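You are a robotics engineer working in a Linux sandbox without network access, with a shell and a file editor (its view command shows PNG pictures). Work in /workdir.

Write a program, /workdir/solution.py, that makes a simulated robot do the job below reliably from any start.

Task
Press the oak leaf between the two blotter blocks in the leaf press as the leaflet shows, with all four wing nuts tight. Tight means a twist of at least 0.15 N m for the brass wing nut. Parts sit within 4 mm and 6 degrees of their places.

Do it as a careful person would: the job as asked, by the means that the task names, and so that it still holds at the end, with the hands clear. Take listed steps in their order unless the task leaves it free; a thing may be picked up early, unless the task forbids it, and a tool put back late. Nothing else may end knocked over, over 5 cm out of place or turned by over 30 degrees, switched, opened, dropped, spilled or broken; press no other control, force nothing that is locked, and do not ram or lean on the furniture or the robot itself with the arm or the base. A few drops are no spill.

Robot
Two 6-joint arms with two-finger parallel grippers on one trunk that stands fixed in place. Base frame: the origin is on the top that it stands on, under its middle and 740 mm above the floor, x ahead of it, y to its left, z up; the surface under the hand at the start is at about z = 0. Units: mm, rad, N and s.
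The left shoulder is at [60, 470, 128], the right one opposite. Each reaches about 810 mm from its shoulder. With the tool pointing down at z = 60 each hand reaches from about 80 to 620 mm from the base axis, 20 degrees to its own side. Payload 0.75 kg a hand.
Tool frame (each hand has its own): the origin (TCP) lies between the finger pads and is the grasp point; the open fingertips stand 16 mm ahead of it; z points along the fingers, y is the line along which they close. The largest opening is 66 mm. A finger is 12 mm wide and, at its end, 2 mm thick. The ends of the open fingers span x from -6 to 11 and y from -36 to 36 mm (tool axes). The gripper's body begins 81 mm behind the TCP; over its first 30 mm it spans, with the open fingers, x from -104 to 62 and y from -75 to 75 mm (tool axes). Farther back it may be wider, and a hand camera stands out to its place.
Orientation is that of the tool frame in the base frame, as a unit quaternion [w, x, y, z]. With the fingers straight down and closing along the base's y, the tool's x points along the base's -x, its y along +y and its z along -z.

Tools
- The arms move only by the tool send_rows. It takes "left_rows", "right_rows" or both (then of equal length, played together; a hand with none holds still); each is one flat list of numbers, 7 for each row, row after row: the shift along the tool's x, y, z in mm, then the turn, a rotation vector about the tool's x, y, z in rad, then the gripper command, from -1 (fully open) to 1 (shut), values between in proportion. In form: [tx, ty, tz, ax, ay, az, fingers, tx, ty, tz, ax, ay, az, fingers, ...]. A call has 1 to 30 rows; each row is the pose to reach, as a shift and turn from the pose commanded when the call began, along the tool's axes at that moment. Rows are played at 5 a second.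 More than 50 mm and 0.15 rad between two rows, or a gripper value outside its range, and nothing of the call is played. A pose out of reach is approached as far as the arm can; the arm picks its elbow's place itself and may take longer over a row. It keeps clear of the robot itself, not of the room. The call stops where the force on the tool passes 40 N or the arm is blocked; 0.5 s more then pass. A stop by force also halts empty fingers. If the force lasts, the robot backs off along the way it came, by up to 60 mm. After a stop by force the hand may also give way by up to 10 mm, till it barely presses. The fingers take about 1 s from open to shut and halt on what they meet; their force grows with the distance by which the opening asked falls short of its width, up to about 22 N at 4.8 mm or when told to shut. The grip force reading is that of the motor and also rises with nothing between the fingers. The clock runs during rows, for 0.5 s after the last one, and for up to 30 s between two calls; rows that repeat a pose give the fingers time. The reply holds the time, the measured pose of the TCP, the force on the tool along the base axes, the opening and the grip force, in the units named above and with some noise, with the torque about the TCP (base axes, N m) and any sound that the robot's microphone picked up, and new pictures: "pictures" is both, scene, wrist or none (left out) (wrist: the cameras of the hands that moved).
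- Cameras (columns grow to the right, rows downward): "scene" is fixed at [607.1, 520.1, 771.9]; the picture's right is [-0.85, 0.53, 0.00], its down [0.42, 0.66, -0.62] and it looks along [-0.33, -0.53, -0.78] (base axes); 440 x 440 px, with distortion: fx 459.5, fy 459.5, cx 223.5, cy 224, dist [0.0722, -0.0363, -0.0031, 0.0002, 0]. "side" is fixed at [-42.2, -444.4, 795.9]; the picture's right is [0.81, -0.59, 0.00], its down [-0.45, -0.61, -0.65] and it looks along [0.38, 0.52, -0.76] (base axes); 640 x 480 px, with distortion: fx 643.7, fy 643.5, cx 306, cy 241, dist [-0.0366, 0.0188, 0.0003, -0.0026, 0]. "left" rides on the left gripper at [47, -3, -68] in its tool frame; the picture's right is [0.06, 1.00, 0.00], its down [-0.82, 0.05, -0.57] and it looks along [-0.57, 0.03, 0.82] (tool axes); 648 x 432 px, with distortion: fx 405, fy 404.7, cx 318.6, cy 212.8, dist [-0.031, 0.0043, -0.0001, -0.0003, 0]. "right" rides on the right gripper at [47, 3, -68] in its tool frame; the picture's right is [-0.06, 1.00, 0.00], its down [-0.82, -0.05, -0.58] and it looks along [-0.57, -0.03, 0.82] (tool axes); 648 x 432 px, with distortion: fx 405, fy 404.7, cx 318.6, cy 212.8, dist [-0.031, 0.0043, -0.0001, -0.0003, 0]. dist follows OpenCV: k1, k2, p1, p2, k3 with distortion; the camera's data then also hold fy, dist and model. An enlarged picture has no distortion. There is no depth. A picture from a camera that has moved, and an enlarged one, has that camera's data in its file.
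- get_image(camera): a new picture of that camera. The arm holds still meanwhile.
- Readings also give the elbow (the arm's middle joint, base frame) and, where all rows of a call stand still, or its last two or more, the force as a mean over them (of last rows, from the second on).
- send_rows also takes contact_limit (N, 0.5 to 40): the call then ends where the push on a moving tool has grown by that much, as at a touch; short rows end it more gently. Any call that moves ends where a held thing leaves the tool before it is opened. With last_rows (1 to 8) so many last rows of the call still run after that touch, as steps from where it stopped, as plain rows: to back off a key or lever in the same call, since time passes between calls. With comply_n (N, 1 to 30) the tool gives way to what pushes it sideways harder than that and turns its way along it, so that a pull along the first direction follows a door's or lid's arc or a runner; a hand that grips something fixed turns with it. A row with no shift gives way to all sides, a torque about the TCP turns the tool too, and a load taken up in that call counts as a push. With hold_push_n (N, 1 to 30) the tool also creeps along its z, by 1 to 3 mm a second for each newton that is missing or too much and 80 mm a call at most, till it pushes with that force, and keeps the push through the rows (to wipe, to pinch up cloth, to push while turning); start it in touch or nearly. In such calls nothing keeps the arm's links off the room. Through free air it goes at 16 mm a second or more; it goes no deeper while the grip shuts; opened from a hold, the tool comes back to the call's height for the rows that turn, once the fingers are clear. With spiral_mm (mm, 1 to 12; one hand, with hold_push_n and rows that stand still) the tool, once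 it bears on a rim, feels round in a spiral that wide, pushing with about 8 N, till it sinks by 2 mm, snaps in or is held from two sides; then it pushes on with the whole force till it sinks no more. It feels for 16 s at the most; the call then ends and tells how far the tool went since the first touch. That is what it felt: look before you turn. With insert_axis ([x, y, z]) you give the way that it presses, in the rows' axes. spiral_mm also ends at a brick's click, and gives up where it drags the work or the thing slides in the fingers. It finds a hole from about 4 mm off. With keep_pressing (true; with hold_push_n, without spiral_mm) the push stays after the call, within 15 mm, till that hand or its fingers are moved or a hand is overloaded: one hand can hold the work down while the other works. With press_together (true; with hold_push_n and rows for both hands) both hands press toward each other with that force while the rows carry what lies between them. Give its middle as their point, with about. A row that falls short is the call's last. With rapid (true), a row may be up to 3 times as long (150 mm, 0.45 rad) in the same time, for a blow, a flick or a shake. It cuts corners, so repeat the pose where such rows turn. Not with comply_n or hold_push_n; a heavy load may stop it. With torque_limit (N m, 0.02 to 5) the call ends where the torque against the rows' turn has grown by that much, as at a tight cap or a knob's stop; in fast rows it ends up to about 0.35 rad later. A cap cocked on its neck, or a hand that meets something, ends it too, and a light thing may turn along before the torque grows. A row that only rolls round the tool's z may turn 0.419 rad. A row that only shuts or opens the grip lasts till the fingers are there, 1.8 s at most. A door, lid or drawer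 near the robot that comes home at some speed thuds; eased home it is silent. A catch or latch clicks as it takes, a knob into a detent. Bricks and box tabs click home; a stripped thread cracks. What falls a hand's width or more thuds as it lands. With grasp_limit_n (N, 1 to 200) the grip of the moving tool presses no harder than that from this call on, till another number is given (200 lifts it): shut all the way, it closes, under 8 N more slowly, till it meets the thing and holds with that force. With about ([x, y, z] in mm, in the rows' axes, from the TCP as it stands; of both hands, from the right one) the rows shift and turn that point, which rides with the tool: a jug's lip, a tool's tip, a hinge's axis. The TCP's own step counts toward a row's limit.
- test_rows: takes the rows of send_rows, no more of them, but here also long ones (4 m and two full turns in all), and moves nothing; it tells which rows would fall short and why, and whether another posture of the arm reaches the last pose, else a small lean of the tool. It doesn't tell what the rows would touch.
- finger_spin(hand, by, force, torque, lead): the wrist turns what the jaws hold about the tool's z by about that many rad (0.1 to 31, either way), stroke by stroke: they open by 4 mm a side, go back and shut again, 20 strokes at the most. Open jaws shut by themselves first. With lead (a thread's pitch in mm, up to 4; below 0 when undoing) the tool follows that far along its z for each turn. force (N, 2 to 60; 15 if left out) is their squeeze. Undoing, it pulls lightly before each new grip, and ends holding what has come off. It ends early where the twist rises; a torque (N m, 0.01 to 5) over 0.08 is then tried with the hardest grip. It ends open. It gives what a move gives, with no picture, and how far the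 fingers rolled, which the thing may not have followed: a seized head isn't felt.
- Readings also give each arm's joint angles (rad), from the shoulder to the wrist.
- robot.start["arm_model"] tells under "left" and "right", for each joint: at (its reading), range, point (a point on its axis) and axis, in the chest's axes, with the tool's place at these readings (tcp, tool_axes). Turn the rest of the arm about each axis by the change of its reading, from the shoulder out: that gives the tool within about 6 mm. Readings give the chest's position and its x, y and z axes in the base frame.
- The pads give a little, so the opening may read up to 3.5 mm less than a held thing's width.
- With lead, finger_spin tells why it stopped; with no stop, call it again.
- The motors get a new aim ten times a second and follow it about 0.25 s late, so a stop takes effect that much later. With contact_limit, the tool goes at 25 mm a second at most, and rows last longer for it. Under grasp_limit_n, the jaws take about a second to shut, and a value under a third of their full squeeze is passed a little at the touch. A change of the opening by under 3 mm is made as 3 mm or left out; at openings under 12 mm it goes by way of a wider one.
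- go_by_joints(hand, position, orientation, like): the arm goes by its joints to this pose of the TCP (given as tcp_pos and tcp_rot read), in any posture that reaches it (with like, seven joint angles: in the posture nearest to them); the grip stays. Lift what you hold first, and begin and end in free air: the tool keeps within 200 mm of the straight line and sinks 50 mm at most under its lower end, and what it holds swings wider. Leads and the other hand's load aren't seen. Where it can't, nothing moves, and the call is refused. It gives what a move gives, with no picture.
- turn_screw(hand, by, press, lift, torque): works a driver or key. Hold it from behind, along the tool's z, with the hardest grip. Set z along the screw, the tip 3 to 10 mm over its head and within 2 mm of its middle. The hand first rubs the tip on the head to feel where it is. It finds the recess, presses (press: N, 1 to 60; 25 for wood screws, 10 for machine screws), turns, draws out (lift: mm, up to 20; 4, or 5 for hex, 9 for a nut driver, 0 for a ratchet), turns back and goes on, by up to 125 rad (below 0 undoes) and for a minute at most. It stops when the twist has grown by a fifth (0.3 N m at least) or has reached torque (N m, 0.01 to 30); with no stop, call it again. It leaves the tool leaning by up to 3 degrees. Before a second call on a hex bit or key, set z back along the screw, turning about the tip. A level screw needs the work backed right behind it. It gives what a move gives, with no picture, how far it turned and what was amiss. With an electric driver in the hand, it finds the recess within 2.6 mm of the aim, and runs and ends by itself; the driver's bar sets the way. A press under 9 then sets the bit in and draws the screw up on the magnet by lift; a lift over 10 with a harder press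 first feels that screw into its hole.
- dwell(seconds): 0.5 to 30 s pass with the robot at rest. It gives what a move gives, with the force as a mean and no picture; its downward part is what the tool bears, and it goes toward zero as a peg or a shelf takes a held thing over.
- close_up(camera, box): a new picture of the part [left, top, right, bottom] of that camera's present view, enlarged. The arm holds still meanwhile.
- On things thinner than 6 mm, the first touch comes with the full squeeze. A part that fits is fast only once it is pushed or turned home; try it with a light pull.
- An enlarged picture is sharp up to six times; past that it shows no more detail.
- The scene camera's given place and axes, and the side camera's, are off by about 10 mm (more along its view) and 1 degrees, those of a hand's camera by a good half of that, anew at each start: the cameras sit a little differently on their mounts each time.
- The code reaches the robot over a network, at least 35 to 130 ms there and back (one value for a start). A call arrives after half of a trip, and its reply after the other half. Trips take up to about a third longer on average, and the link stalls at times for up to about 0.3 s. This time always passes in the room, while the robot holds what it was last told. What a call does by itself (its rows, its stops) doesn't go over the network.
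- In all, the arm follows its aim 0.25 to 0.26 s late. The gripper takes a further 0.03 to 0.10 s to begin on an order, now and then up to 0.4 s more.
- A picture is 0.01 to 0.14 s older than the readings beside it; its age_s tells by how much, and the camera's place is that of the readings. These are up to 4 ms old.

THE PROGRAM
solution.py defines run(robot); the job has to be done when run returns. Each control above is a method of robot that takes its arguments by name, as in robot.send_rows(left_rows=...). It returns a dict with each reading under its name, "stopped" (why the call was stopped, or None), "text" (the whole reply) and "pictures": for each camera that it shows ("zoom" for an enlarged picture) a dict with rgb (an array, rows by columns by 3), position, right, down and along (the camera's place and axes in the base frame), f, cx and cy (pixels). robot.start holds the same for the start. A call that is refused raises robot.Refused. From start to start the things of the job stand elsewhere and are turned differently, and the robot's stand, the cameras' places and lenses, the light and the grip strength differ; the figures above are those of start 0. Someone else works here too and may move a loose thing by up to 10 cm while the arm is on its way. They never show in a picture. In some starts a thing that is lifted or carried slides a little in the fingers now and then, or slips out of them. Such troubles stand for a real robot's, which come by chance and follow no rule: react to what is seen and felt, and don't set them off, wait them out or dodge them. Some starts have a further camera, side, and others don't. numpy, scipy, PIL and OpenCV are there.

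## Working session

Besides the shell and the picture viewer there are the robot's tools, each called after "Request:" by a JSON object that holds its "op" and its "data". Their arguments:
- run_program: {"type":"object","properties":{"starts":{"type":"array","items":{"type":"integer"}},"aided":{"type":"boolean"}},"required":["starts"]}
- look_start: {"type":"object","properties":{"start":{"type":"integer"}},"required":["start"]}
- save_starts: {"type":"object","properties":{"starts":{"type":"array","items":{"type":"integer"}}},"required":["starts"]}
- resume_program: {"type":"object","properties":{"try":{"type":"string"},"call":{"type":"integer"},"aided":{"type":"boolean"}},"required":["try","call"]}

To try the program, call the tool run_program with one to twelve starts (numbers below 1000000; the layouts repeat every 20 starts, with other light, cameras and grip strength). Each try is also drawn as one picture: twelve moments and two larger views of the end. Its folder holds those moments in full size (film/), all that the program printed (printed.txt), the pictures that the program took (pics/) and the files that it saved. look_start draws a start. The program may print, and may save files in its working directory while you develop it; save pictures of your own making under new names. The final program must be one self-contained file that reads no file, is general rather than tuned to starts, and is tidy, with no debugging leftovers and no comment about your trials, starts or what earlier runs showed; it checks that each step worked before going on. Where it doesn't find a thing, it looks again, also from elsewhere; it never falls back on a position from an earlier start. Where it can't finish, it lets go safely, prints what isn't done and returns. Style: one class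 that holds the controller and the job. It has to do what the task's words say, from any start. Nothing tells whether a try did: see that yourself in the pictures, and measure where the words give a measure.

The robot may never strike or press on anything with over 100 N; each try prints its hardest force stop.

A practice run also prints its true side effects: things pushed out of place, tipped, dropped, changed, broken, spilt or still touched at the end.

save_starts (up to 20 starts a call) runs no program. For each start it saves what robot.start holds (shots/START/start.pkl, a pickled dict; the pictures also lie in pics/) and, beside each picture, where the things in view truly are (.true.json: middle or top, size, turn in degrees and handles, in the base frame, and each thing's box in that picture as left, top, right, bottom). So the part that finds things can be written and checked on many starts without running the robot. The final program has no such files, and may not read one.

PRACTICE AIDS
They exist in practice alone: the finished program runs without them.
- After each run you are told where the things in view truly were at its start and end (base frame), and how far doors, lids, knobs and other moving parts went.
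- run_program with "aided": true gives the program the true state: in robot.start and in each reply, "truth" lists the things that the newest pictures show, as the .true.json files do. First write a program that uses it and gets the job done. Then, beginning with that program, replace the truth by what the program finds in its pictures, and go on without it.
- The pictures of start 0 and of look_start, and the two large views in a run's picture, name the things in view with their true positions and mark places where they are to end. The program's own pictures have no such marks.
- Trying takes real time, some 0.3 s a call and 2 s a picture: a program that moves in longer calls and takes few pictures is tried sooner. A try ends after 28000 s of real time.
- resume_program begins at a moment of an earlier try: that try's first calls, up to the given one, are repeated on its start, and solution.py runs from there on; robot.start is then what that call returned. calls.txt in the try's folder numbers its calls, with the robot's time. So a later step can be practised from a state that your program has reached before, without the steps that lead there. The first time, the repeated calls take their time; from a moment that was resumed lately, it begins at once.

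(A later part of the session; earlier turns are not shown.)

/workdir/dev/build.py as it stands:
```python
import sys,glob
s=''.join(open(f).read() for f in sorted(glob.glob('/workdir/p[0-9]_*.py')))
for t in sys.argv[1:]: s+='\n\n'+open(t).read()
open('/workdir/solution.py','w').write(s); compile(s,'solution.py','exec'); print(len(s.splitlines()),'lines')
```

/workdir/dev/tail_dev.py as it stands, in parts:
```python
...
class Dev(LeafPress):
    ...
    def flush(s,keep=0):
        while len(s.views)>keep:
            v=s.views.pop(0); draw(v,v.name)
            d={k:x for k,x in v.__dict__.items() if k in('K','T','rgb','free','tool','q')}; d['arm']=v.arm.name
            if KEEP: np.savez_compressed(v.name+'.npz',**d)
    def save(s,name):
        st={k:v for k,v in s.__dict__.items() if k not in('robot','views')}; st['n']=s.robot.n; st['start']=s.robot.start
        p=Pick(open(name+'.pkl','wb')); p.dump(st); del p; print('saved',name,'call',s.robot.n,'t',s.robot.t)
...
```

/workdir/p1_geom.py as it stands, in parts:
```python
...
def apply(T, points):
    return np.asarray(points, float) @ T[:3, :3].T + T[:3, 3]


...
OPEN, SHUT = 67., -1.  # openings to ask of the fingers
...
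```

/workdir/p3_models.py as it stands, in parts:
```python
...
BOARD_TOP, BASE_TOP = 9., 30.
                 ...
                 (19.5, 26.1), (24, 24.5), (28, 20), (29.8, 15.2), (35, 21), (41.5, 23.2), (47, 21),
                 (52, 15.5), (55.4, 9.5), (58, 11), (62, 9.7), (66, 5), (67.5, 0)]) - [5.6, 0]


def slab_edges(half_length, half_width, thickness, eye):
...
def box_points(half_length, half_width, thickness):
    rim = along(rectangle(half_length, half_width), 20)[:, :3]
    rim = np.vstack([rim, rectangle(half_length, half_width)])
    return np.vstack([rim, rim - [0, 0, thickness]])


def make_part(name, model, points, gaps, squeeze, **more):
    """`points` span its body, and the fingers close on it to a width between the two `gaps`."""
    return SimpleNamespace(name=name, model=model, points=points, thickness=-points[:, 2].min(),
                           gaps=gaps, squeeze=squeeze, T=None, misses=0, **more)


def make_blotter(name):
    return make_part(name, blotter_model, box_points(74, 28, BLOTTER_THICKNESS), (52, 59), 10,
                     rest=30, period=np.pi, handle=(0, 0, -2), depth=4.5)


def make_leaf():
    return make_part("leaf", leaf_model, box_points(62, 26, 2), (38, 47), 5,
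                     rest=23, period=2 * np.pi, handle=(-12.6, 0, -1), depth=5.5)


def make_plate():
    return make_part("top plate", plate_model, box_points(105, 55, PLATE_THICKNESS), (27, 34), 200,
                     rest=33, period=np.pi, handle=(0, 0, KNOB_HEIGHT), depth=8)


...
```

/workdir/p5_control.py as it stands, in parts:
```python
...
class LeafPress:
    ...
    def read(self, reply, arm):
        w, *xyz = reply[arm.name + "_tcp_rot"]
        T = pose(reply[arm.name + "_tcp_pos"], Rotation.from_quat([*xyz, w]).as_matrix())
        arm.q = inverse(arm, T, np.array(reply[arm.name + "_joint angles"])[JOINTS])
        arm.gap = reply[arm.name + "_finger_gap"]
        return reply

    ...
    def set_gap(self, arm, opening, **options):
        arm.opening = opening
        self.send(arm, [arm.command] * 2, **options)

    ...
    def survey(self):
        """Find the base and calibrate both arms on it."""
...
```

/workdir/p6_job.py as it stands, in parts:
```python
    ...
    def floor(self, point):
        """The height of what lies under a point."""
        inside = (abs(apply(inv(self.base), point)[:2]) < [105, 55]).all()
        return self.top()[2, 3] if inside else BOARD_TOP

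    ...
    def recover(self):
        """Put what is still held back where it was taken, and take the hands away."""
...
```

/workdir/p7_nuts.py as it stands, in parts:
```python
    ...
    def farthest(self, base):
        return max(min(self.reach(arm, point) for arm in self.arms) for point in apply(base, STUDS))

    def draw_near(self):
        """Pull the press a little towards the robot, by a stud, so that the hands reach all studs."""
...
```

```bash
cd /workdir && cat p6_job.py p7_nuts.py
```

```text
    # --------------------------------------------------------------------------- handling

    def floor(self, point):
        """The height of what lies under a point."""
        inside = (abs(apply(inv(self.base), point)[:2]) < [105, 55]).all()
        return self.top()[2, 3] if inside else BOARD_TOP

    def take(self, arm, part, grip):
        """Pick up a part from right above it."""
        self.set_gap(arm, min(part.gaps[1] + 8, OPEN))
        self.approach(arm, part.T @ grip, .7)
        LOG(" at", untwist(inv(part.T @ grip) @ self.tool(arm))[:3])
        self.set_gap(arm, SHUT, grasp_limit_n=part.squeeze)
        if not part.gaps[0] < arm.gap < part.gaps[1]:
            raise Trouble(f"the fingers missed the {part.name} (opening {arm.gap})")
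        part.held, arm.load = inv(self.tool(arm)) @ part.T, part
        self.lift(arm, 22)

    def inspect(self, arm):
        """Measure how the load sits in the fingers, and return the view of all else."""
        view, part = self.look(arm), arm.load
        guess = view.tool @ part.held
        found = best(fit([view], part.model, guess, [3, 3, 2, .06, .06, .06], WIDE, shift(x, y) @ guess)
                     for x, y in product((-3, 0, 3), repeat=2))
        LOG(" held", part.name, round(found.share, 2), untwist(inv(guess) @ found.T) * [1, 1, 1, 57, 57, 57], arm.gap)
        if found.share < .45 or not part.gaps[0] < arm.gap < part.gaps[1]:
            raise Trouble(f"the {part.name} has slipped")
        part.held = inv(view.tool) @ found.T
        return hide(view, apply(found.T, part.points))

    def release(self, arm, height):
        """Open the fingers a little and take the hand up."""
        arm.load = None
        self.set_gap(arm, min(arm.gap + 11, OPEN), grasp_limit_n=200)
        self.lift(arm, 12, .3)
        self.lift(arm, height - 12, 1)

    def recover(self):
        """Put what is still held back where it was taken, and take the hands away."""
        for arm in self.arms:
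            if not arm.parked:
                self.anchor(arm)
                part = arm.load
                if part and arm.gap > part.gaps[0] - 8:
                    self.lift(arm, 40)
                    self.cross(arm, shift(z=25) @ part.T @ inv(part.held))
                    self.approach(arm, shift(z=2) @ part.T @ inv(part.held), 1)
                self.release(arm, 40)
                self.park(arm)

    # -------------------------------------------------------------------------- the press

    def fit_press(self, view, base):
        """Fit the press as it is now to a view, beginning with the base at this pose."""
        rise = inv(self.base) @ self.top()
        if self.closed():
            model, covers = plate_model, [apply(base @ T, NUT_POINTS) for T in self.mounted.values()]
        else:
            model, covers = base_model, [apply(base @ rise, box_points(74, 28, rise[2, 3]))] * bool(self.stack)
            rise = np.eye(4)
        found = fit([hide(view, *covers)], model, base @ rise, [5, 5, .5, .004, .004, .04], WIDE)
        found.T = level(*found.T[:2, 3], base[2, 3], yaw_of(found.T))
        return found

    def refit_press(self, view):
        found = self.fit_press(view, self.base)
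        LOG(" press", round(found.share, 2), round(found.support), untwist(inv(self.base) @ found.T)[[0, 1, 5]] * [1, 1, 57])
        if found.share < .55 or found.support < 25:
            raise Trouble("the press is not where it was")
        self.base = found.T

    def find_press(self, arm):
        """Find the press again, which may have been moved."""
        model, z = (plate_model, self.top()[2, 3]) if self.closed() else (base_model, BASE_TOP)
        for place in [self.base[:2, 3]] + MIDDLE:
            view = self.overlook(arm, (*place, z), 270)
            fits = [self.fit_press(view, self.base)]
            if fits[0].share < .75:
                fits += [self.fit_press(view, shift(z=self.base[2, 3] - z) @ same_way(guess, self.base))
                         for guess in candidates(view, model, z, 4)]
            found = best(fits)
            LOG(" find press", round(found.share, 2), round(found.support), show(found.T))
            if found.share > .6 and found.support > 80:
                self.base = found.T
                return
        raise Trouble("the press was not found")

    # ------------------------------------------------------------------------- flat parts

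    def find(self, arm, part):
        """Search for a flat part, first where it was last seen."""
        places = [(x, y * arm.side, part.rest) for x, y in SIDE]
        if part.T is not None:
            places = [part.T[:3, 3], self.top()[:3, 3]] + places
        whole = sum(len(group[0]) for group in part.model(np.array([0, 0, 1e4])))
        for place in places:
            view = self.overlook(arm, place, 300)
            fits = [fit([view], part.model, guess, [8, 8, 8, .04, .04, .08])
                    for guess in candidates(view, part.model, place[2] - 2, 4, part.period)]
            fits = [found for found in fits if found.share > .75 and found.support > .5 * whole
                    and found.T[2, 3] > self.floor(found.T[:3, 3]) + part.thickness - 6]
            if fits:
                T = best(fits).T
                part.T = levelled(T) if tilt_of(T) < .18 else T
                LOG(part.name, show(T))
                return
        raise Trouble(f"the {part.name} was not found")

    def plan_carry(self, arm, part):
        """The best grip, in the part's frame, and the best way round for it on the stack."""
        plans, room = [], apply(part.T, part.handle)[2] - self.floor(part.T[:3, 3])
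        for yaw in np.arange(0, 2 * np.pi, np.pi / 12 if part.model is plate_model else np.pi):
            for lean in np.radians([0, 10, -10, 20, -20, 30, -30, 38]):
                grip = grasp(part.handle, yaw, lean, np.clip(room + 1, 2, part.depth), 4)
                for place in (shift(z=part.thickness), level(0, 0, part.thickness, np.pi)):
                    poses = [shift(z=z) @ T @ grip for T in (part.T, self.top() @ place) for z in (7, 40)]
                    cost = sum(strain(arm, T)[1] for T in poses) + 8 * abs(lean) + abs(np.sin(yaw))
                    if cost < np.inf and all(self.clear(T, 66, -3, 0) for T in poses):
                        plans.append((cost, grip, place))
        if not plans:
            raise Trouble(f"the {part.name} or its place is out of reach")
        return min(plans, key=lambda plan: plan[0])[1:]

    def fetch(self, arm, part):
        """Pick up a flat part, and tell its place on the stack."""
        self.find(arm, part)
        grip, place = self.plan_carry(arm, part)
        self.travel(arm, shift(z=45) @ part.T @ grip)
        found = fit([self.look(arm)], part.model, part.T, [5, 5, 2, .015, .015, .05], WIDE)
        LOG(" refit", round(found.share, 2), round(found.support), untwist(inv(part.T) @ found.T) * [1, 1, 1, 57, 57, 57])
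        if found.share < .6:
            raise Trouble(f"the {part.name} has moved")
        part.T = levelled(found.T) if tilt_of(found.T) < .18 else found.T
        self.take(arm, part, grip)
        return place

    def check(self, arm, part, place):
        """Look at a part that was put down, and add it to the stack if it sits well."""
        part.T = self.top() @ place
        self.set_gap(arm, OPEN)
        view = self.look(arm)
        found = fit([view], part.model, part.T, [4, 4, .5, .004, .004, .05], WIDE)
        self.refit_press(hide(view, apply(found.T, part.points)))
        error = untwist(inv(self.top() @ place) @ found.T)
        LOG(" check", round(found.share, 2), error[[0, 1, 2, 5]] * [1, 1, 1, 57])
        part.misses += 1
        if found.share < .6 or norm(error[:2]) > min(1.8 + .5 * part.misses, 3.5) or abs(error[5]) > .07:
            raise Trouble(f"the {part.name} does not sit in its place")
        self.stack.append(part)

    def lay(self, part):
        """Lay a blotter or the leaf on the stack."""
        arm = self.left
        place = self.fetch(arm, part)
        self.wall = max(self.wall, min(part.T[0, 3] + 65, 510))
        over = shift(z=self.tip(0)[2] + 16 - self.top()[2, 3]) @ self.top() @ place @ inv(part.held)
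        aside = self.base[:2, 1] * np.sign(self.base[:2, 1] @ (arm.shoulder - self.base[:3, 3])[:2])
        self.travel(arm, shift(*55 * aside) @ over)
        found = self.fit_press(self.inspect(arm), self.base)
        LOG(" aside", round(found.share, 2), round(found.support), untwist(inv(self.base) @ found.T)[[0, 1, 5]] * [1, 1, 57])
        if found.share < .4 or norm(found.T[:3, 3] - self.base[:3, 3]) > 8:
            raise Trouble("the press is not where it was")
        self.move(arm, over, shift(z=13) @ self.top() @ place @ inv(part.held), speed=.7)
        self.refit_press(self.inspect(arm))
        lowest = apply(inv(part.held), np.vstack(finger_solids(arm.gap)))[:, 2].min()
        goal = shift(z=2.5 + max(-lowest - part.thickness, 0)) @ self.top() @ place
        self.approach(arm, goal @ inv(part.held))
        LOG(" put", untwist(inv(goal) @ self.tool(arm) @ part.held) * [1, 1, 1, 57, 57, 57])
        self.release(arm, 55)
        self.check(arm, part, place)

    def close(self, plate):
        """Lower the top plate over the studs."""
        arm = self.right
        self.find_press(arm)
        place = self.fetch(arm, plate)
        seat, studs = self.top() @ place, self.tip(0)[2] - self.top()[2, 3]
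        self.travel(arm, shift(z=studs + 14) @ seat @ inv(plate.held))
        self.inspect(arm)
        self.approach(arm, shift(z=studs + 4) @ seat @ inv(plate.held), .4)
        LOG(" over", untwist(inv(seat) @ self.tool(arm) @ plate.held) * [1, 1, 1, 57, 57, 57])
        self.lift(arm, -9, .15)
        LOG(" in", untwist(inv(seat) @ self.tool(arm) @ plate.held) * [1, 1, 1, 57, 57, 57])
        self.move(arm, shift(z=-7) @ seat @ inv(plate.held), speed=.15)
        error = untwist(inv(seat) @ self.tool(arm) @ plate.held)
        LOG(" seat", error * [1, 1, 1, 57, 57, 57])
        if abs(error[2]) > 4:
            raise Trouble("the top plate did not go over the studs")
        self.release(arm, 50)
        plate.T = seat
        found = fit([self.overlook(arm, seat[:3, 3], 250)], plate_model, seat, [4, 4, 4, .04, .04, .04], WIDE)
        error = untwist(inv(seat) @ found.T)
        LOG(" plate", round(found.share, 2), error * [1, 1, 1, 57, 57, 57])
        if found.share < .55 or abs(error[2]) > 4 or tilt_of(found.T) > .06:
            raise Trouble("the top plate does not lie flat on the blotter")
        self.stack.append(plate)
        self.base = level(*found.T[:2, 3], self.base[2, 3], yaw_of(found.T @ inv(place)))

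    # ------------------------------------------------------------------------------ reach

    def reach(self, arm, point):
        """How far the arm has to stretch to turn a nut at a point."""
        return stretch(arm, level(*point[:2], 97, 0) @ DOWN)

    def arm_for(self, stud):
        """The arm that works at a stud: the right one, by the nuts, unless it is too far."""
        left, right = (self.reach(arm, self.tip(stud)) for arm in self.arms)
        return self.right if right < max(left, 578) else self.left

    def farthest(self, base):
        return max(min(self.reach(arm, point) for arm in self.arms) for point in apply(base, STUDS))

    def draw_near(self):
        """Pull the press a little towards the robot, by a stud, so that the hands reach all studs."""
        shifts = [np.array([x, y, 0.]) for x, y in product(range(-42, 1, 2), range(-20, 21, 2))]
        shifts = [d for d in shifts if norm(self.base[:2, 3] + d[:2] - self.origin) < 43]
        pull = min(shifts, key=lambda d: max(self.farthest(shift(*d) @ self.base) - 581, 0) + .05 * norm(d))
        studs = [stud for stud in range(4) if stud not in self.mounted]
        if norm(pull) < 4 or not studs:
            raise Trouble("a stud is out of reach")
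        stud = max(studs, key=lambda stud: pull @ self.tip(stud))
        point = self.tip(stud) * [1, 1, 0] + [0, 0, self.top()[2, 3] + 6]
        arm = min(self.arms, key=lambda arm: self.reach(arm, point))
        grip = min((grasp(point, np.arctan2(d[1], d[0]), 0, 4) for d in (pull, -pull)),
                   key=lambda T: strain(arm, T)[1])
        LOG("pull", pull, stud, arm.name, self.farthest(self.base))
        self.travel(arm, shift(z=50) @ grip)
        self.set_gap(arm, 30)
        self.approach(arm, grip, 1)
        self.set_gap(arm, SHUT, grasp_limit_n=200)
        if not 2 < arm.gap < 9:
            raise Trouble("the fingers missed the stud")
        goal = aim = shift(*pull) @ self.tool(arm)
        for _ in range(3):
            self.move(arm, aim, speed=.25)
            short = (goal[:3, 3] - self.tool(arm)[:3, 3]) * [1, 1, 0]
            LOG(" short", short)
            aim = shift(*short) @ aim
            if norm(short) < 3:
                break
        self.base = shift(*pull - short) @ self.base
        self.send(arm, [arm.q + droop(arm, arm.q)[0]] * 2)
        self.release(arm, 50)
        self.find_press(arm)

    # ------------------------------------------------------------------------- loose nuts

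    def fit_nut(self, view, point, floor):
        """The pose of the nut that stands or lies near a point, if there is one."""
        guesses = solid_candidates(view, nut_model, point, nut_poses(*point[:2], floor), 10, 3)
        found = best(fit([view], nut_model, guess, [2, 2, 2, .15, .15, .15], (6, 4, 3, 3))
                     for score, guess in guesses if score > .55)
        LOG("  nut?", point, round(guesses[0][0], 2), found and (round(found.share, 2), show(found.T)))
        if found is None or found.share < .65:
            return None
        return levelled(found.T) if tilt_of(found.T) < .2 else found.T

    def find_nuts(self):
        """Search for the nuts that are not on a stud."""
        places = [(self.right, (x, -y)) for x, y in [(385, 230)] + SIDE]
        places += [(arm, place) for place in [self.base[:2, 3]] + MIDDLE for arm in self.arms]
        places += [(self.left, place) for place in SIDE]
        for arm, place in places:
            view = self.overlook(arm, (*place, BOARD_TOP), 270)
            for floor in (BOARD_TOP, self.top()[2, 3]):
                points = [point for point in spots(view, floor + 8) if self.floor(point) == floor]
                for point in points[:10]:
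                    T = self.fit_nut(view, point, floor)
                    if T is not None and all(norm(T[:2, 3] - top[:2]) > radius for top, radius in self.posts()):
                        self.loose.append(make_nut(T))
            if self.loose:
                return
        raise Trouble("a wing nut was not found")

    def plan_pick(self, arm, T, pitches):
        """The best grip on a nut's wing tips, in its frame, with one of these turns about the wings."""
        plans, lying = [], tilt_of(T) > .8
        for yaw, pitch in product((np.pi / 2, -np.pi / 2), np.radians(pitches)):
            grip = grasp((0, 0, WING_TIP), yaw, pitch, *((4.5, 3) if lying else (6.5, 1)))
            lean = np.pi - tilt_of(T @ grip)
            cost = (strain(arm, T @ grip)[1] + strain(arm, shift(z=30) @ T @ grip)[1] + (lean / .4)**2
                    + (pitch / (.8 if pitch < 0 else .5))**2)
            if cost < np.inf and lean < .6 and self.clear(T @ grip, 46, -2, BOARD_TOP - 10):
                plans.append((cost, grip))
        return min(plans, key=lambda plan: plan[0], default=(np.inf, None))

    def pick_nut(self, arm, nut, pitches):
        """Pick up a nut by its wing tips, after a close look."""
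        for _ in range(3):
            grip = self.plan_pick(arm, nut.T, pitches)[1]
            if grip is None:
                raise Trouble("a wing nut lies out of reach")
            over = shift(z=32) @ nut.T @ grip
            if norm(untwist(inv(self.tool(arm)) @ over) / [12, 12, 12, .3, .3, .3]) < 1 and nut.seen:
                self.take(arm, nut, grip)
                return
            self.travel(arm, over)
            self.set_gap(arm, OPEN)
            floor = self.floor(nut.T[:3, 3])
            T = self.fit_nut(self.look(arm), np.r_[nut.T[:2, 3], floor + 8], floor)
            if T is None:
                break
            nut.T, nut.seen = same_way(T, nut.T), True
        raise Trouble("a wing nut is not where it was")

    def plan_put(self, arm, nut):
        """The best pose for the held nut on the top plate, from where it can go on a stud."""
        plans = []
        for spot in STAGES:
            for yaw in np.arange(0, 2 * np.pi, np.pi / 12):
                upright = self.top() @ level(*spot, BOSS_HEIGHT, yaw)
                onward = min(self.plan_pick(other, upright, [0])[0] + 3 * (other is self.right)
                             for other in self.needed())
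                if onward == np.inf or any(norm(upright[:2, 3] - top[:2]) < radius + 20
                                           for top, radius in self.posts()):
                    continue
                for tilt in np.radians([0, 10, -10, 20, -20]):
                    goal = shift(z=BOSS_RADIUS * abs(np.sin(tilt))) @ upright @ turn(x=tilt)
                    T = goal @ inv(nut.held)
                    cost = onward + strain(arm, T)[1] + strain(arm, shift(z=30) @ T)[1] + (tilt / .15)**2
                    if cost < np.inf and self.clear(T, 48, 2):
                        plans.append((cost, goal, upright))
        if not plans:
            raise Trouble("there is no room to stand a wing nut on the top plate")
        return min(plans, key=lambda plan: plan[0])[1:]

    def needed(self):
        """The arms that have a stud left without a nut."""
        return [arm for arm in self.arms
                if any(self.arm_for(stud) is arm for stud in range(4) if stud not in self.mounted)]

    def stand_nut(self, arm, nut):
        """Stand a nut on the top plate, wings up."""
        self.pick_nut(arm, nut, range(-120, 91, 10))
        self.inspect(arm)
        goal, upright = self.plan_put(arm, nut)
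        LOG(" stand", show(goal), show(goal @ inv(nut.held)), strain(arm, goal @ inv(nut.held)))
        self.travel(arm, shift(z=25) @ goal @ inv(nut.held))
        self.inspect(arm)
        self.approach(arm, goal @ inv(nut.held), 1)
        LOG(" put", untwist(inv(goal) @ self.tool(arm) @ nut.held) * [1, 1, 1, 57, 57, 57])
        self.release(arm, 40)
        self.loose.append(make_nut(upright))

    def add_nut(self):
        """Take the next nut a step further: stand it on the top plate, or start it on a stud."""
        if not self.loose:
            self.find_nuts()
        nut = max(self.loose, key=lambda nut: 3 * (nut.T[2, 3] > BASE_TOP) + tilt_of(nut.T))
        self.loose = [other for other in self.loose if other is not nut]
        ready = [arm for arm in self.needed()
                 if tilt_of(nut.T) < .3 and self.plan_pick(arm, nut.T, [0])[0] < np.inf]
        LOG("nut", show(nut.T), [arm.name for arm in ready])
        if ready:
            self.start_nut(ready[0], nut)
        else:
            self.stand_nut(min(self.arms, key=lambda arm: self.reach(arm, nut.T[:3, 3])), nut)

    # ---------------------------------------------------------------------- nuts on studs

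    def upright(self, arm, point, roll):
        """The tool's pose straight down at a point, with the last joint at this angle."""
        T = shift(*point) @ DOWN
        return T @ turn(z=roll - strain(arm, T)[0][5])

    def start_nut(self, arm, nut):
        """Set a nut on a stud and give it its first turn."""
        stud = max((stud for stud in range(4) if stud not in self.mounted and self.arm_for(stud) is arm),
                   key=lambda stud: self.reach(arm, self.tip(stud)))
        self.pick_nut(arm, nut, [0])
        self.inspect(arm)

        def over(tip, height):
            return self.upright(arm, tip + [0, 0, height], -2.6) @ shift(*-apply(nut.held, [0, 0, -BOSS_HEIGHT]))

        self.travel(arm, over(self.tip(stud), 20))
        view = self.inspect(arm)
        if tilt_of(nut.held @ DOWN) > .14:
            raise Trouble("a wing nut sits askew in the fingers")
        self.refit_press(view)
        found = fit([view], stud_model, shift(*self.tip(stud)), [1.5, 1.5, .3, .001, .001, .001], (8, 6, 4, 3))
        LOG(" stud", stud, round(found.share, 2), found.T[:3, 3] - self.tip(stud))
        tip = found.T[:3, 3] if found.share > .5 else self.tip(stud)
        self.approach(arm, over(tip, 3.5), .4)
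        self.lift(arm, -7, .2)
        LOG(" on", apply(self.tool(arm) @ nut.held, [0, 0, -10]) - tip)
        arm.load = None
        self.mounted[stud] = inv(self.base) @ level(*tip[:2], tip[2] + BOSS_HEIGHT, 0)
        self.roll(arm, 5.2, .3)
        LOG(" rolled", apply(self.tool(arm) @ nut.held, [0, 0, -10]) - tip, arm.gap)
        self.last = stud, tip, nut
```

```bash
cd /workdir && ls runs | tail -30; ls runs/023_start4; cat runs/023_start4/printed.txt | head -40
```

```text
008_start6
009_start6
010_start6
011_start3
011_start6
012_start3
012_start6
013_start3
013_start7
014_start7
015_start7
016_start7
017_start7
018_start7
019_start7
020_start10
020_start11
020_start18
020_start6
021_start0
021_start11
021_start18
021_start19
022_start18
023_start11
023_start14
023_start18
023_start19
023_start4
023_start9
cal.pkl
calls.txt
film
film.png
pics
printed.txt
solution.py
texts.txt
v009.jpg
v009.npz
v012.jpg
v012.npz
v014.jpg
v014.npz
v016.jpg
v016.npz
v018.jpg
v018.npz
v020.jpg
v020.npz
v024.jpg
v024.npz
v026.jpg
v026.npz
v028.jpg
v028.npz
v030.jpg
v030.npz
v032.jpg
v032.npz
v034.jpg
v034.npz
v036.jpg
v036.npz
v045.jpg
v045.npz
v047.jpg
v047.npz
v049.jpg
v049.npz
v051.jpg
v051.npz
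v053.jpg
v053.npz
v055.jpg
v055.npz
v057.jpg
v057.npz
v059.jpg
v059.npz
v074.jpg
v074.npz
v076.jpg
v076.npz
v085.jpg
v085.npz
v087.jpg
v087.npz
v089.jpg
v089.npz
v091.jpg
v091.npz
v093.jpg
v093.npz
v095.jpg
v095.npz
v097.jpg
v097.npz
v099.jpg
v099.npz
v113.jpg
v113.npz
v115.jpg
v115.npz
v124.jpg
v124.npz
v126.jpg
v126.npz
v128.jpg
v128.npz
v130.jpg
v130.npz
v132.jpg
v132.npz
v134.jpg
v134.npz
v136.jpg
v136.npz
v138.jpg
v138.npz
misfit0 0.5482189978487043 11 [294.94  23.85  30.58  24.51   0.  ]
misfit 0.5481875309284404 11 [294.92  23.84  30.58  24.51   0.  ]
saved cal call 32 t 79.9
===== (13.9, 0, -1) 5
leaf [299.62 214.75  27.32 -90.57   0.23]
 refit 0.9 94 [-2.1   0.43 -1.15  0.24  0.47 -0.1 ]
 at [-0.48  0.15 -0.24]
0 [-0.91 -0.21  0.04  0.38  0.67  0.62] 51.6
1 [-0.71 -0.24 -0.57  0.14 -0.04  0.68] 51.6
2 [-0.88 -0.16  0.08  0.17  0.92  0.56] 51.6
3 [-0.72 -0.27 -0.47  0.25  0.19  0.73] 51.6
4 [-0.84 -0.18  0.    0.28  0.81  0.62] 51.6
5 [-0.67 -0.24 -0.5   0.18  0.23  0.67] 51.6
6 [-0.84 -0.18 -0.03  0.14  0.56  0.57] 51.6
7 [-0.67 -0.26 -0.55  0.25  0.04  0.71] 51.6
===== (-12.6, 0, -1) 5
leaf [300.84 214.51  27.02 -90.73   0.22]
 refit 0.89 120 [-2.32  0.26 -0.91  0.25  0.47 -0.11]
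 at [ 0.3  -0.07 -1.54]
0 [-1.51  0.05 -0.27  0.08  0.41 -0.35] 43.5
1 [-1.51  0.02 -0.26  0.24  0.74 -0.35] 43.5
2 [-1.52  0.03 -0.22  0.34  0.49 -0.35] 43.5
3 [-1.42  0.05 -0.38  0.21  0.65 -0.33] 43.5
4 [-1.45  0.06 -0.39  0.15  0.29 -0.3 ] 43.5
5 [-1.36  0.05 -0.4   0.23  0.73 -0.34] 43.5
6 [-1.39  0.06 -0.49  0.31  0.35 -0.34] 43.5
7 [-1.32  0.04 -0.41  0.21  0.78 -0.38] 43.5
===== (13.9, 0, -1) 12
leaf [302.32 213.53  26.55 -90.89   0.22]
 refit 0.9 93 [-2.44  0.16 -0.3   0.1   0.3  -0.09]
 at [-0.02  0.59 -0.56]
0 [-0.68 -0.06  0.19  0.37  0.81  0.64] 51.3
1 [-0.5  -0.13 -0.46  0.14  0.01  0.79] 51.3
2 [-0.76 -0.    0.42 -0.07  1.11  0.62] 51.3
3 [-0.51 -0.14 -0.44  0.11  0.07  0.83] 51.3
4 [-0.59 -0.    0.08  0.03  0.78  0.63] 51.3
5 [-0.47 -0.13 -0.46  0.16  0.03  0.81] 51.3
6 [-0.63 -0.04  0.1   0.22  0.71  0.71] 51.3
7 [-0.51 -0.13 -0.45  0.02 -0.03  0.8 ] 51.3
```

View /workdir/start0/pics/000_scene.png

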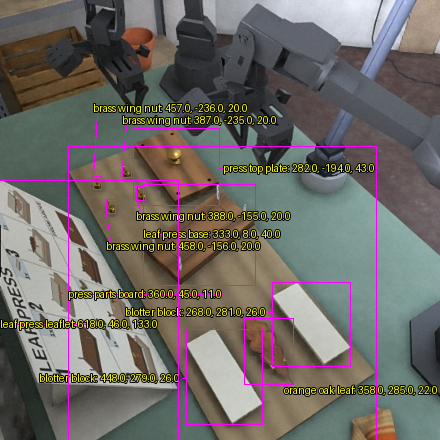

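```bash
cd /workdir && python3 - <<'E'
import re
s=open('p3_models.py').read()
s=s.replace('''    return make_part("leaf", leaf_model, box_points(62, 26, 2), (38, 47), 5,
                     rest=23, period=2 * np.pi, handle=(-12.6, 0, -1), depth=5.5)''','''    return make_part("leaf", leaf_model, box_points(62, 26, 2), (38, 55), 8,
                     rest=23, period=2 * np.pi, handle=WIDE_LOBES, depth=5.5)''')
s=s.replace('''(52, 15.5), (55.4, 9.5), (58, 11), (62, 9.7), (66, 5), (67.5, 0)]) - [5.6, 0]
''','''(52, 15.5), (55.4, 9.5), (58, 11), (62, 9.7), (66, 5), (67.5, 0)]) - [5.6, 0]
WIDE_LOBES, NARROW_LOBES = (13.9, 0, -1), (-12.6, 0, -1)  # where the leaf can be gripped
''')
open('p3_models.py','w').write(s)
s=open('p6_job.py').read()
s=s.replace('''        plans, room = [], apply(part.T, part.handle)[2] - self.floor(part.T[:3, 3])
''','''        if part.model is leaf_model:  # on a blotter, only the narrow lobes leave room for the fingers
            part.handle = NARROW_LOBES if self.floor(part.T[:3, 3]) > BASE_TOP + 5 else WIDE_LOBES
        plans, room = [], apply(part.T, part.handle)[2] - self.floor(part.T[:3, 3])
''')
s=s.replace('''        self.set_gap(arm, min(part.gaps[1] + 8, OPEN))
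''','''        narrow = getattr(part, "handle", None) is NARROW_LOBES
        self.set_gap(arm, 54 if narrow else min(part.gaps[1] + 8, OPEN))
''')
open('p6_job.py','w').write(s)
E
cat > dev/tail_a.py <<'E'
def run(robot):
    J=Dev(robot)
    try:
        J.survey(); J.save('cal')
        while J.farthest(J.base)>585: J.draw_near()
        parts=[make_blotter('lower blotter'),make_leaf(),make_blotter('upper blotter'),make_plate()]
        n=0
        while len(J.stack)<4 and n<3:
            try:
                p=parts[len(J.stack)]
                (J.close if len(J.stack)==3 else J.lay)(p)
            except Trouble as e:
                print('TROUBLE',e,J.robot.n); n+=1; J.recover()
        J.save('closed')
    finally: J.flush()
E
python3 dev/build.py dev/tail_dev.py dev/tail_a.py
```

```text
1343 lines
```

Request:
{"op": "run_program", "data": {"starts": [4,9,19,0]}}

```text
start 4: the program ran to its end; ended at 261 s after 154 calls; force stops 0; side effects: none; picture: runs/024_start4/film.png
truly, at the start (base frame, mm): leaf press base middle [297.0, 29.0, 40.0], turned 25.0 degrees; blotter block middle [210.0, 220.0, 26.0], turned -90.0 degrees; blotter block middle [390.0, 220.0, 26.0], turned -90.0 degrees; orange oak leaf middle [300.0, 225.0, 22.0], turned -90.0 degrees; press top plate middle [230.0, -255.0, 43.0], turned -90.0 degrees; brass wing nut middle [335.0, -215.0, 20.0], turned -90.0 degrees; brass wing nut middle [405.0, -215.0, 20.0], turned -90.0 degrees; brass wing nut middle [335.0, -295.0, 20.0], turned -90.0 degrees; brass wing nut middle [405.0, -295.0, 20.0], turned -90.0 degrees; press parts board middle [305.0, -15.0, 11.0], turned -90.0 degrees; leaf press leaflet middle [561.0, 4.0, 133.0], turned -89.0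 degrees
truly, at the end (base frame, mm): leaf press base middle [297.0, 29.0, 40.0], turned 25.0 degrees; blotter block middle [296.0, 31.0, 44.0], turned 25.0 degrees; blotter block middle [297.0, 28.0, 33.0], turned 26.0 degrees; orange oak leaf middle [294.0, 29.0, 39.0], turned 26.0 degrees; press top plate middle [298.0, 31.0, 72.0], turned -155.0 degrees; brass wing nut middle [335.0, -215.0, 20.0], turned -90.0 degrees; brass wing nut middle [405.0, -215.0, 20.0], turned -90.0 degrees; brass wing nut middle [335.0, -295.0, 20.0], turned -90.0 degrees; brass wing nut middle [405.0, -295.0, 20.0], turned -90.0 degrees; press parts board middle [305.0, -15.0, 11.0], turned -90.0 degrees; striped runner middle [341.0, 479.0, 15.0], its own corners [[341.0, 455.0, 1.0], [194.0, 528.0, 25.0], [211.0, 397.0, 1.0], [498.0, 447.0, 1.0]], 25% lying open; leaf press leaflet middle [561.0, 4.0, 133.0], turned -89.0 degrees
misfit0 0.5815060352083763 11 [295.3   23.9   30.57  24.4    0.  ]
misfit 0.5815271546134808 11 [295.28  23.89  30.57  24.41   0.  ]
saved cal call 32 t 82.0
lower blotter [389.51 213.65  31.52  89.34   0.85]
 refit 1.0 61 [ 1.37 -0.92 -0.63 -0.17  0.29 -0.08]
 at [-0.14  0.11 -0.2 ]
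 held lower blotter 0.97 [ 0.38 -0.21  0.16  0.18  0.24 -0.07] 55.4
 aside 0.97 31 [-1.29  0.62  0.23]
 held lower blotter 1.0 [ 0.06  0.02 -0.   -0.09  0.04 -0.01] 55.4
 press 0.71 50 [-1.71  0.17  0.36]
 put [-0.59 -0.25 -0.91  0.09 -0.02  0.09]
 press 0.95 122 [ 0.23  0.5  -0.39]
 check 1.0 [-0.1   0.6  -1.19  0.38]
leaf [300.24 214.84  26.94 -90.64   0.4 ]
 refit 0.91 96 [-2.11  0.33 -0.92  0.08  0.29 -0.06]
 at [ 0.27 -0.13 -0.97]
 held leaf 0.65 [-0.94 -0.33 -0.32  0.29  0.01  0.87] 51.3
 aside 1.0 15 [-0.18  1.18 -0.56]
 held leaf 0.71 [-0.26  0.09  0.74 -0.27  1.08 -0.23] 51.3
 press 0.77 74 [ 0.1  -0.39  0.41]
 put [ 0.15  0.36 -0.95  0.22  0.07  0.02]
 press 0.95 115 [-0.11  0.38 -0.4 ]
 check 0.92 [ 0.67 -0.39  0.49  0.24]
upper blotter [209.43 215.94  29.97  89.62   1.21]
 refit 1.0 63 [ 0.68 -1.28  0.31 -0.16  0.22 -0.33]
 at [-0.37 -0.48 -1.44]
 held upper blotter 0.94 [ 0.59  0.45  0.47 -0.02  0.24  0.32] 55.4
 aside 1.0 17 [-0.41  1.1  -0.36]
 held upper blotter 0.98 [-0.06  0.01 -0.02 -0.06 -0.   -0.01] 55.4
 press 0.88 70 [ 0.14  0.16 -0.05]
 put [ 0.95  0.19 -1.   -0.22 -0.3  -0.18]
 press 0.95 129 [ 0.03 -0.21  0.02]
 check 1.0 [ 0.98  0.55 -1.18 -0.24]
 find press 0.97 177 [295.46  24.16  30.57  24.43   0.  ]
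top plate [ 224.45 -260.05   34.58   89.27    0.87]
 refit 0.7 100 [-0.34 -0.13 -0.42 -0.16 -0.35  0.05]
 at [ 0.11 -0.64 -0.91]
 held top plate 0.74 [-0.27 -0.6  -0.28  0.01 -0.55 -0.18] 31.3
 over [ 0.54  0.5  21.05 -0.54 -0.33 -0.07]
 in [-0.4  -0.12  7.69 -0.99  0.24 -0.21]
 seat [-0.17  0.71 -0.32  0.51 -0.31  0.02]
 plate 0.78 [ 1.34  1.3   0.9  -1.02 -0.06  0.06]
saved closed call 154 t 261.4

start 9: the program ran to its end; ended at 300 s after 175 calls; force stops 0; side effects: none; picture: runs/024_start9/film.png
truly, at the start (base frame, mm): leaf press base middle [255.0, 85.0, 40.0], turned -90.0 degrees; blotter block middle [210.0, 320.0, 26.0], turned -90.0 degrees; blotter block middle [390.0, 320.0, 26.0], turned -90.0 degrees; orange oak leaf middle [300.0, 325.0, 22.0], turned -90.0 degrees; press top plate middle [230.0, -155.0, 43.0], turned -90.0 degrees; brass wing nut middle [335.0, -115.0, 20.0], turned -90.0 degrees; brass wing nut middle [405.0, -115.0, 20.0], turned -90.0 degrees; brass wing nut middle [335.0, -195.0, 20.0], turned -90.0 degrees; brass wing nut middle [423.0, -216.0, 16.0], turned -118.0 degrees; press parts board middle [305.0, 85.0, 11.0], turned -90.0 degrees; leaf press leaflet middle [566.0, 109.0, 133.0], turned -91.0 degrees
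truly, at the end (base frame, mm): leaf press base middle [255.0, 85.0, 40.0], turned -90.0 degrees; blotter block middle [256.0, 89.0, 44.0], turned -90.0 degrees; blotter block middle [255.0, 88.0, 33.0], turned -90.0 degrees; orange oak leaf middle [255.0, 91.0, 39.0], turned -89.0 degrees; press top plate middle [256.0, 87.0, 72.0], turned -90.0 degrees; brass wing nut middle [335.0, -115.0, 20.0], turned -90.0 degrees; brass wing nut middle [405.0, -115.0, 20.0], turned -90.0 degrees; brass wing nut middle [335.0, -195.0, 20.0], turned -90.0 degrees; brass wing nut middle [423.0, -216.0, 16.0], turned -118.0 degrees; press parts board middle [305.0, 85.0, 11.0], turned -90.0 degrees; striped runner middle [341.0, 580.0, 15.0], its own corners [[341.0, 555.0, 1.0], [194.0, 628.0, 25.0], [211.0, 497.0, 1.0], [498.0, 548.0, 1.0]], 25% lying open; leaf press leaflet middle [566.0, 109.0, 133.0], turned -91.0 degrees
misfit0 0.7335730460355167 11 [254.43  84.12  30.5   89.52   0.  ]
misfit 0.7330802032054183 11 [254.44  84.12  30.49  89.52   0.  ]
saved cal call 34 t 92.3
lower blotter [391.7  318.04  28.54  90.01   4.22]
 refit 1.0 58 [ 1.6   0.57  1.6  -0.18  0.59 -0.42]
 at [-0.43  0.48 -0.23]
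 held lower blotter 1.0 [-1.15 -0.59  0.53 -0.03  0.67  0.21] 55.4
 aside 0.9 28 [ 1.25  0.52 -0.1 ]
 held lower blotter 1.0 [ 0.21  0.07  0.13  0.11 -0.05 -0.02] 55.4
 press 0.81 63 [2.78 0.92 0.5 ]
 put [ 0.39  0.41 -0.13  0.23 -0.52  0.06]
 press 0.97 122 [-1.19 -0.3  -0.35]
 check 1.0 [ 2.7  -0.   -1.22  0.3 ]
TROUBLE the lower blotter does not sit in its place 57
lower blotter [254.33  87.57  39.9   89.82   0.42]
 refit 1.0 58 [ 1.12  0.54 -1.93 -0.25  0.52  0.14]
 at [ 0.01 -0.31  0.61]
 held lower blotter 1.0 [-1.79  0.1   0.46 -0.21  0.64  0.14] 55.4
 aside 0.96 30 [-0.26 -0.22 -0.32]
 held lower blotter 1.0 [ 0.3   0.08  0.15  0.02  0.02 -0.02] 55.4
 press 0.82 62 [1.18 0.52 0.32]
 put [-0.25 -0.06  0.21  0.21 -0.07 -0.05]
 press 0.97 123 [-1.34 -0.66 -0.38]
 check 1.0 [ 2.07 -0.17 -1.05  0.21]
leaf [301.5  318.76  25.31 -90.45   1.04]
 refit 0.85 82 [-2.6  -0.53 -0.29  0.01  0.24 -0.1 ]
 at [ 0.04 -0.64 -1.15]
 held leaf 0.71 [ 1.18 -1.12  0.62  0.04  0.69  0.17] 51.2
 aside 1.0 15 [0.17 0.97 0.61]
 held leaf 0.73 [-0.05 -0.02  0.14  0.09  0.19 -0.04] 51.2
 press 0.84 79 [0.84 0.73 0.37]
 put [-0.29  0.01 -0.24  0.    0.32  0.23]
 press 0.97 120 [-0.79 -0.98 -0.4 ]
 check 0.95 [-1.61  0.07  0.14  0.45]
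upper blotter [210.94 320.01  28.44  88.95   0.83]
 refit 1.0 58 [ 1.15  0.04  1.39 -0.19  0.58  0.69]
 at [ 0.3  -0.15 -1.31]
 held upper blotter 0.98 [-1.68 -0.16  0.32 -0.31  0.69  0.05] 55.4
 aside 0.97 17 [-0.14  1.1   0.52]
 held upper blotter 0.95 [ 0.23  0.06  0.14  0.08  0.   -0.02] 55.4
 press 0.85 67 [1.05 0.63 0.38]
 put [ 0.1  -0.33 -0.23 -0.03 -0.02  0.27]
 press 0.96 127 [-1.17 -0.63 -0.41]
 check 1.0 [ 2.19 -0.6  -1.29  0.59]
 find press 0.96 233 [254.42  83.73  30.49  89.56   0.  ]
top plate [ 227.1  -155.72   34.67   89.58    0.31]
 refit 0.87 91 [-0.52 -0.16 -0.9  -0.22  0.04 -0.21]
 at [-0.22 -0.64 -0.35]
 held top plate 0.86 [-0.8   0.26  0.68  0.43 -0.43 -0.1 ] 31.1
 over [ 0.43 -0.05 26.45  0.01  0.11 -0.15]
 in [-0.65  0.51 11.76  0.33  0.82 -0.13]
 seat [ 0.76  0.3  -0.11 -0.04 -0.38 -0.28]
 plate 0.76 [ 1.98 -0.77  0.61  0.44  0.53 -0.07]
saved closed call 175 t 299.4

start 19: the program ran to its end; ended at 244 s after 140 calls; force stops 0; side effects: none; picture: runs/024_start19/film.png
truly, at the start (base frame, mm): leaf press base middle [251.0, 67.0, 40.0], turned 104.0 degrees; blotter block middle [212.0, 284.0, 26.0], turned -91.0 degrees; blotter block middle [392.0, 280.0, 26.0], turned -91.0 degrees; orange oak leaf middle [302.0, 287.0, 22.0], turned -91.0 degrees; press top plate middle [221.0, -191.0, 43.0], turned -91.0 degrees; brass wing nut middle [327.0, -154.0, 20.0], turned -91.0 degrees; brass wing nut middle [397.0, -155.0, 20.0], turned -91.0 degrees; brass wing nut middle [312.0, -249.0, 16.0], turned -128.0 degrees; brass wing nut middle [392.0, -263.0, 16.0], turned -113.0 degrees; press parts board middle [302.0, 47.0, 11.0], turned -91.0 degrees; leaf press leaflet middle [575.0, 35.0, 133.0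], turned -90.0 degrees
truly, at the end (base frame, mm): leaf press base middle [251.0, 67.0, 40.0], turned 104.0 degrees; blotter block middle [250.0, 69.0, 44.0], turned -76.0 degrees; blotter block middle [249.0, 67.0, 33.0], turned -76.0 degrees; orange oak leaf middle [248.0, 74.0, 39.0], turned -76.0 degrees; press top plate middle [251.0, 69.0, 72.0], turned -76.0 degrees; brass wing nut middle [327.0, -154.0, 20.0], turned -91.0 degrees; brass wing nut middle [397.0, -155.0, 20.0], turned -91.0 degrees; brass wing nut middle [312.0, -249.0, 16.0], turned -128.0 degrees; brass wing nut middle [392.0, -263.0, 16.0], turned -113.0 degrees; press parts board middle [302.0, 47.0, 11.0], turned -91.0 degrees; striped runner middle [341.0, 530.0, 15.0], its own corners [[341.0, 505.0, 1.0], [194.0, 578.0, 25.0], [211.0, 447.0, 1.0], [498.0, 498.0, 1.0]], 25% lying open; leaf press leaflet middle [575.0, 35.0, 133.0], turned -90.0 degrees
misfit0 0.7447215677098817 11 [249.55  68.96  29.36 104.86   0.  ]
misfit 0.7469470926864199 11 [249.56  68.97  29.35 104.87   0.  ]
saved cal call 33 t 86.6
lower blotter [388.69 283.8   31.07  89.75   6.95]
 refit 1.0 60 [-0.62  0.96 -1.25 -0.11  0.11 -0.11]
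 at [ 0.24  0.51 -0.72]
 held lower blotter 1.0 [-0.99 -0.48  0.13  0.14  0.38  0.24] 55.5
 aside 0.94 34 [ 0.81  1.44 -0.41]
 held lower blotter 1.0 [ 0.23  0.03  0.15  0.09 -0.09  0.05] 55.5
 press 0.75 62 [0.35 2.46 0.19]
 put [ 0.24 -0.3   0.07  0.38 -0.23 -0.08]
 press 0.97 118 [-0.36 -0.89 -0.19]
 check 1.0 [ 0.71  1.68 -0.21  0.03]
leaf [299.43 284.05  23.73 -90.38   0.87]
 refit 0.8 82 [-0.96 -2.05  0.63  0.29  0.4  -0.08]
 at [-0.12 -0.58 -1.4 ]
 held leaf 0.76 [ 0.28  0.03  0.58  0.49  1.16 -0.91] 51.3
 aside 1.0 19 [1.27 0.96 0.45]
 held leaf 0.77 [-0.06  0.05  0.1  -0.14  0.21 -0.02] 51.3
 press 0.85 80 [0.79 0.81 0.15]
 put [-0.47 -0.04  0.51 -0.39  0.17  0.05]
 press 0.97 122 [-0.62 -0.79 -0.13]
 check 0.98 [-1.03 -1.66  0.05  0.02]
upper blotter [210.14 284.67  29.18  89.67   5.31]
 refit 1.0 59 [ 1.01  2.25  0.43 -0.18  0.19 -0.  ]
 at [ 0.22 -0.38 -1.93]
 held upper blotter 0.96 [-0.82 -0.12  0.42 -0.27  0.44 -0.07] 55.5
 aside 1.0 19 [0.28 0.67 0.18]
 held upper blotter 0.96 [-0.07  0.04  0.08  0.02 -0.14  0.06] 55.5
 press 0.85 66 [-0.51  0.09 -0.01]
 put [ 0.3   0.07 -1.12 -0.   -0.15 -0.15]
 press 0.97 127 [ 0.38 -0.23 -0.03]
 check 1.0 [ 0.85  1.53 -0.33 -0.25]
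 find press 0.95 230 [249.46  68.85  29.35 104.98   0.  ]
top plate [ 223.05 -191.22   31.58   89.92    0.64]
 refit 0.76 93 [-0.43  0.97  1.85  0.31 -0.05 -0.25]
 at [-0.17 -0.01  0.11]
 held top plate 0.77 [ 2.   -0.36 -1.48 -0.03 -0.52 -0.06] 31.2
 over [ 0.65 -0.41 23.06  0.05  0.19 -0.18]
 in [-0.09  0.32  9.52  0.33  0.62 -0.23]
 seat [ 1.19 -0.34 -1.39 -0.1  -0.27 -0.1 ]
 plate 0.72 [ 1.72 -1.1   0.46  0.88  0.3  -0.06]
saved closed call 140 t 243.9

start 0: the program ran to its end; ended at 307 s after 163 calls; force stops 0; side effects: none; picture: runs/024_start0/film.png
truly, at the start (base frame, mm): leaf press base middle [333.0, 8.0, 40.0], turned 13.0 degrees; blotter block middle [268.0, 281.0, 26.0], turned -91.0 degrees; blotter block middle [448.0, 279.0, 26.0], turned -91.0 degrees; orange oak leaf middle [358.0, 285.0, 22.0], turned -91.0 degrees; press top plate middle [282.0, -194.0, 43.0], turned -91.0 degrees; brass wing nut middle [388.0, -155.0, 20.0], turned -91.0 degrees; brass wing nut middle [458.0, -156.0, 20.0], turned -91.0 degrees; brass wing nut middle [387.0, -235.0, 20.0], turned -91.0 degrees; brass wing nut middle [457.0, -236.0, 20.0], turned -91.0 degrees; press parts board middle [360.0, 45.0, 11.0], turned -91.0 degrees; leaf press leaflet middle [618.0, 46.0, 133.0], turned -90.0 degrees
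truly, at the end (base frame, mm): leaf press base middle [311.0, -14.0, 40.0], turned 12.0 degrees; blotter block middle [312.0, -15.0, 34.0], turned 12.0 degrees; blotter block middle [448.0, 279.0, 26.0], turned -91.0 degrees; orange oak leaf middle [357.0, 290.0, 22.0], turned -93.0 degrees; press top plate middle [282.0, -194.0, 43.0], turned -90.0 degrees; brass wing nut middle [388.0, -155.0, 20.0], turned -91.0 degrees; brass wing nut middle [458.0, -156.0, 20.0], turned -91.0 degrees; brass wing nut middle [387.0, -235.0, 20.0], turned -91.0 degrees; brass wing nut middle [457.0, -236.0, 20.0], turned -91.0 degrees; striped runner middle [391.0, 529.0, 15.0], its own corners [[391.0, 505.0, 1.0], [244.0, 578.0, 25.0], [261.0, 447.0, 1.0], [548.0, 497.0, 1.0]], 25% lying open; press parts board middle [360.0, 45.0, 11.0], turned -91.0 degrees
misfit0 0.5810519494606946 11 [326.9    7.5   29.91  13.41   0.  ]
misfit 0.5805744434341963 11 [326.88   7.51  29.9   13.41   0.  ]
saved cal call 33 t 84.9
pull [-24. -20.   0.] 2 right 609.6792543934748
 short [-4.72  1.27  0.  ]
 short [-0.74  0.37 -0.  ]
 find press 0.98 270 [305.37 -14.87  29.9   12.06   0.  ]
lower blotter [262.89 279.24  30.16  89.6    4.01]
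 refit 1.0 57 [ 2.15  0.85  0.24 -0.32  0.2   0.04]
 at [ 0.18  0.03 -0.51]
 held lower blotter 0.99 [-1.47  0.15 -0.19 -0.49  0.   -0.32] 55.4
 aside 0.9 18 [-0.15 -0.76 -0.52]
 held lower blotter 0.98 [ 0.29 -0.    0.06 -0.1   0.09  0.01] 55.4
 press 0.84 68 [-1.57 -1.43  0.34]
 put [-0.44  1.14 -0.15 -0.43  0.32  0.2 ]
 press 0.89 116 [ 0.63  0.18 -0.18]
 check 1.0 [-0.44  1.46 -0.29  0.37]
leaf [352.84 278.88  25.48 -90.39   1.05]
 refit 0.86 82 [-1.3  -0.99 -0.15  0.06  0.24 -0.11]
 at [-0.   -0.43 -1.7 ]
 held leaf 0.78 [ 0.68 -0.18 -0.32  0.4   0.97 -0.28] 51.5
 aside 1.0 15 [2.76 3.89 0.88]
 held leaf 0.78 [ 0.02  0.05 -0.01 -0.11  0.19 -0.01] 51.5
 press 0.49 46 [ 1.51  2.2  -0.39]
TROUBLE the press is not where it was 100
leaf [352.58 279.87  25.88 -90.53   0.94]
 refit 0.86 83 [-1.24 -1.52 -0.73 -0.12  0.57 -0.23]
 at [ 0.49 -0.03  0.38]
 held leaf 0.81 [ 0.61 -0.06 -0.03  0.39  0.91  0.22] 51.5
 aside 0.93 13 [2.85 3.87 0.87]
 held leaf 0.77 [-0.08  0.05  0.26 -0.12  0.36  0.02] 51.5
 press 0.44 41 [ 2.59  1.91 -0.37]
TROUBLE the press is not where it was 126
leaf [352.82 283.42  25.62 -91.75   0.17]
 refit 0.82 78 [-0.95 -1.72 -0.32  0.07  0.5  -0.28]
 at [-0.14  0.2   0.23]
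 held leaf 0.79 [-1.26  0.32 -0.84  0.88  0.33 -0.5 ] 51.5
 aside 0.81 13 [2.44 4.   1.04]
 held leaf 0.79 [-0.09  0.11  0.17 -0.32  0.3   0.04] 51.5
 press 0.46 42 [ 2.71  2.   -0.37]
TROUBLE the press is not where it was 152
saved closed call 163 t 307.3
```

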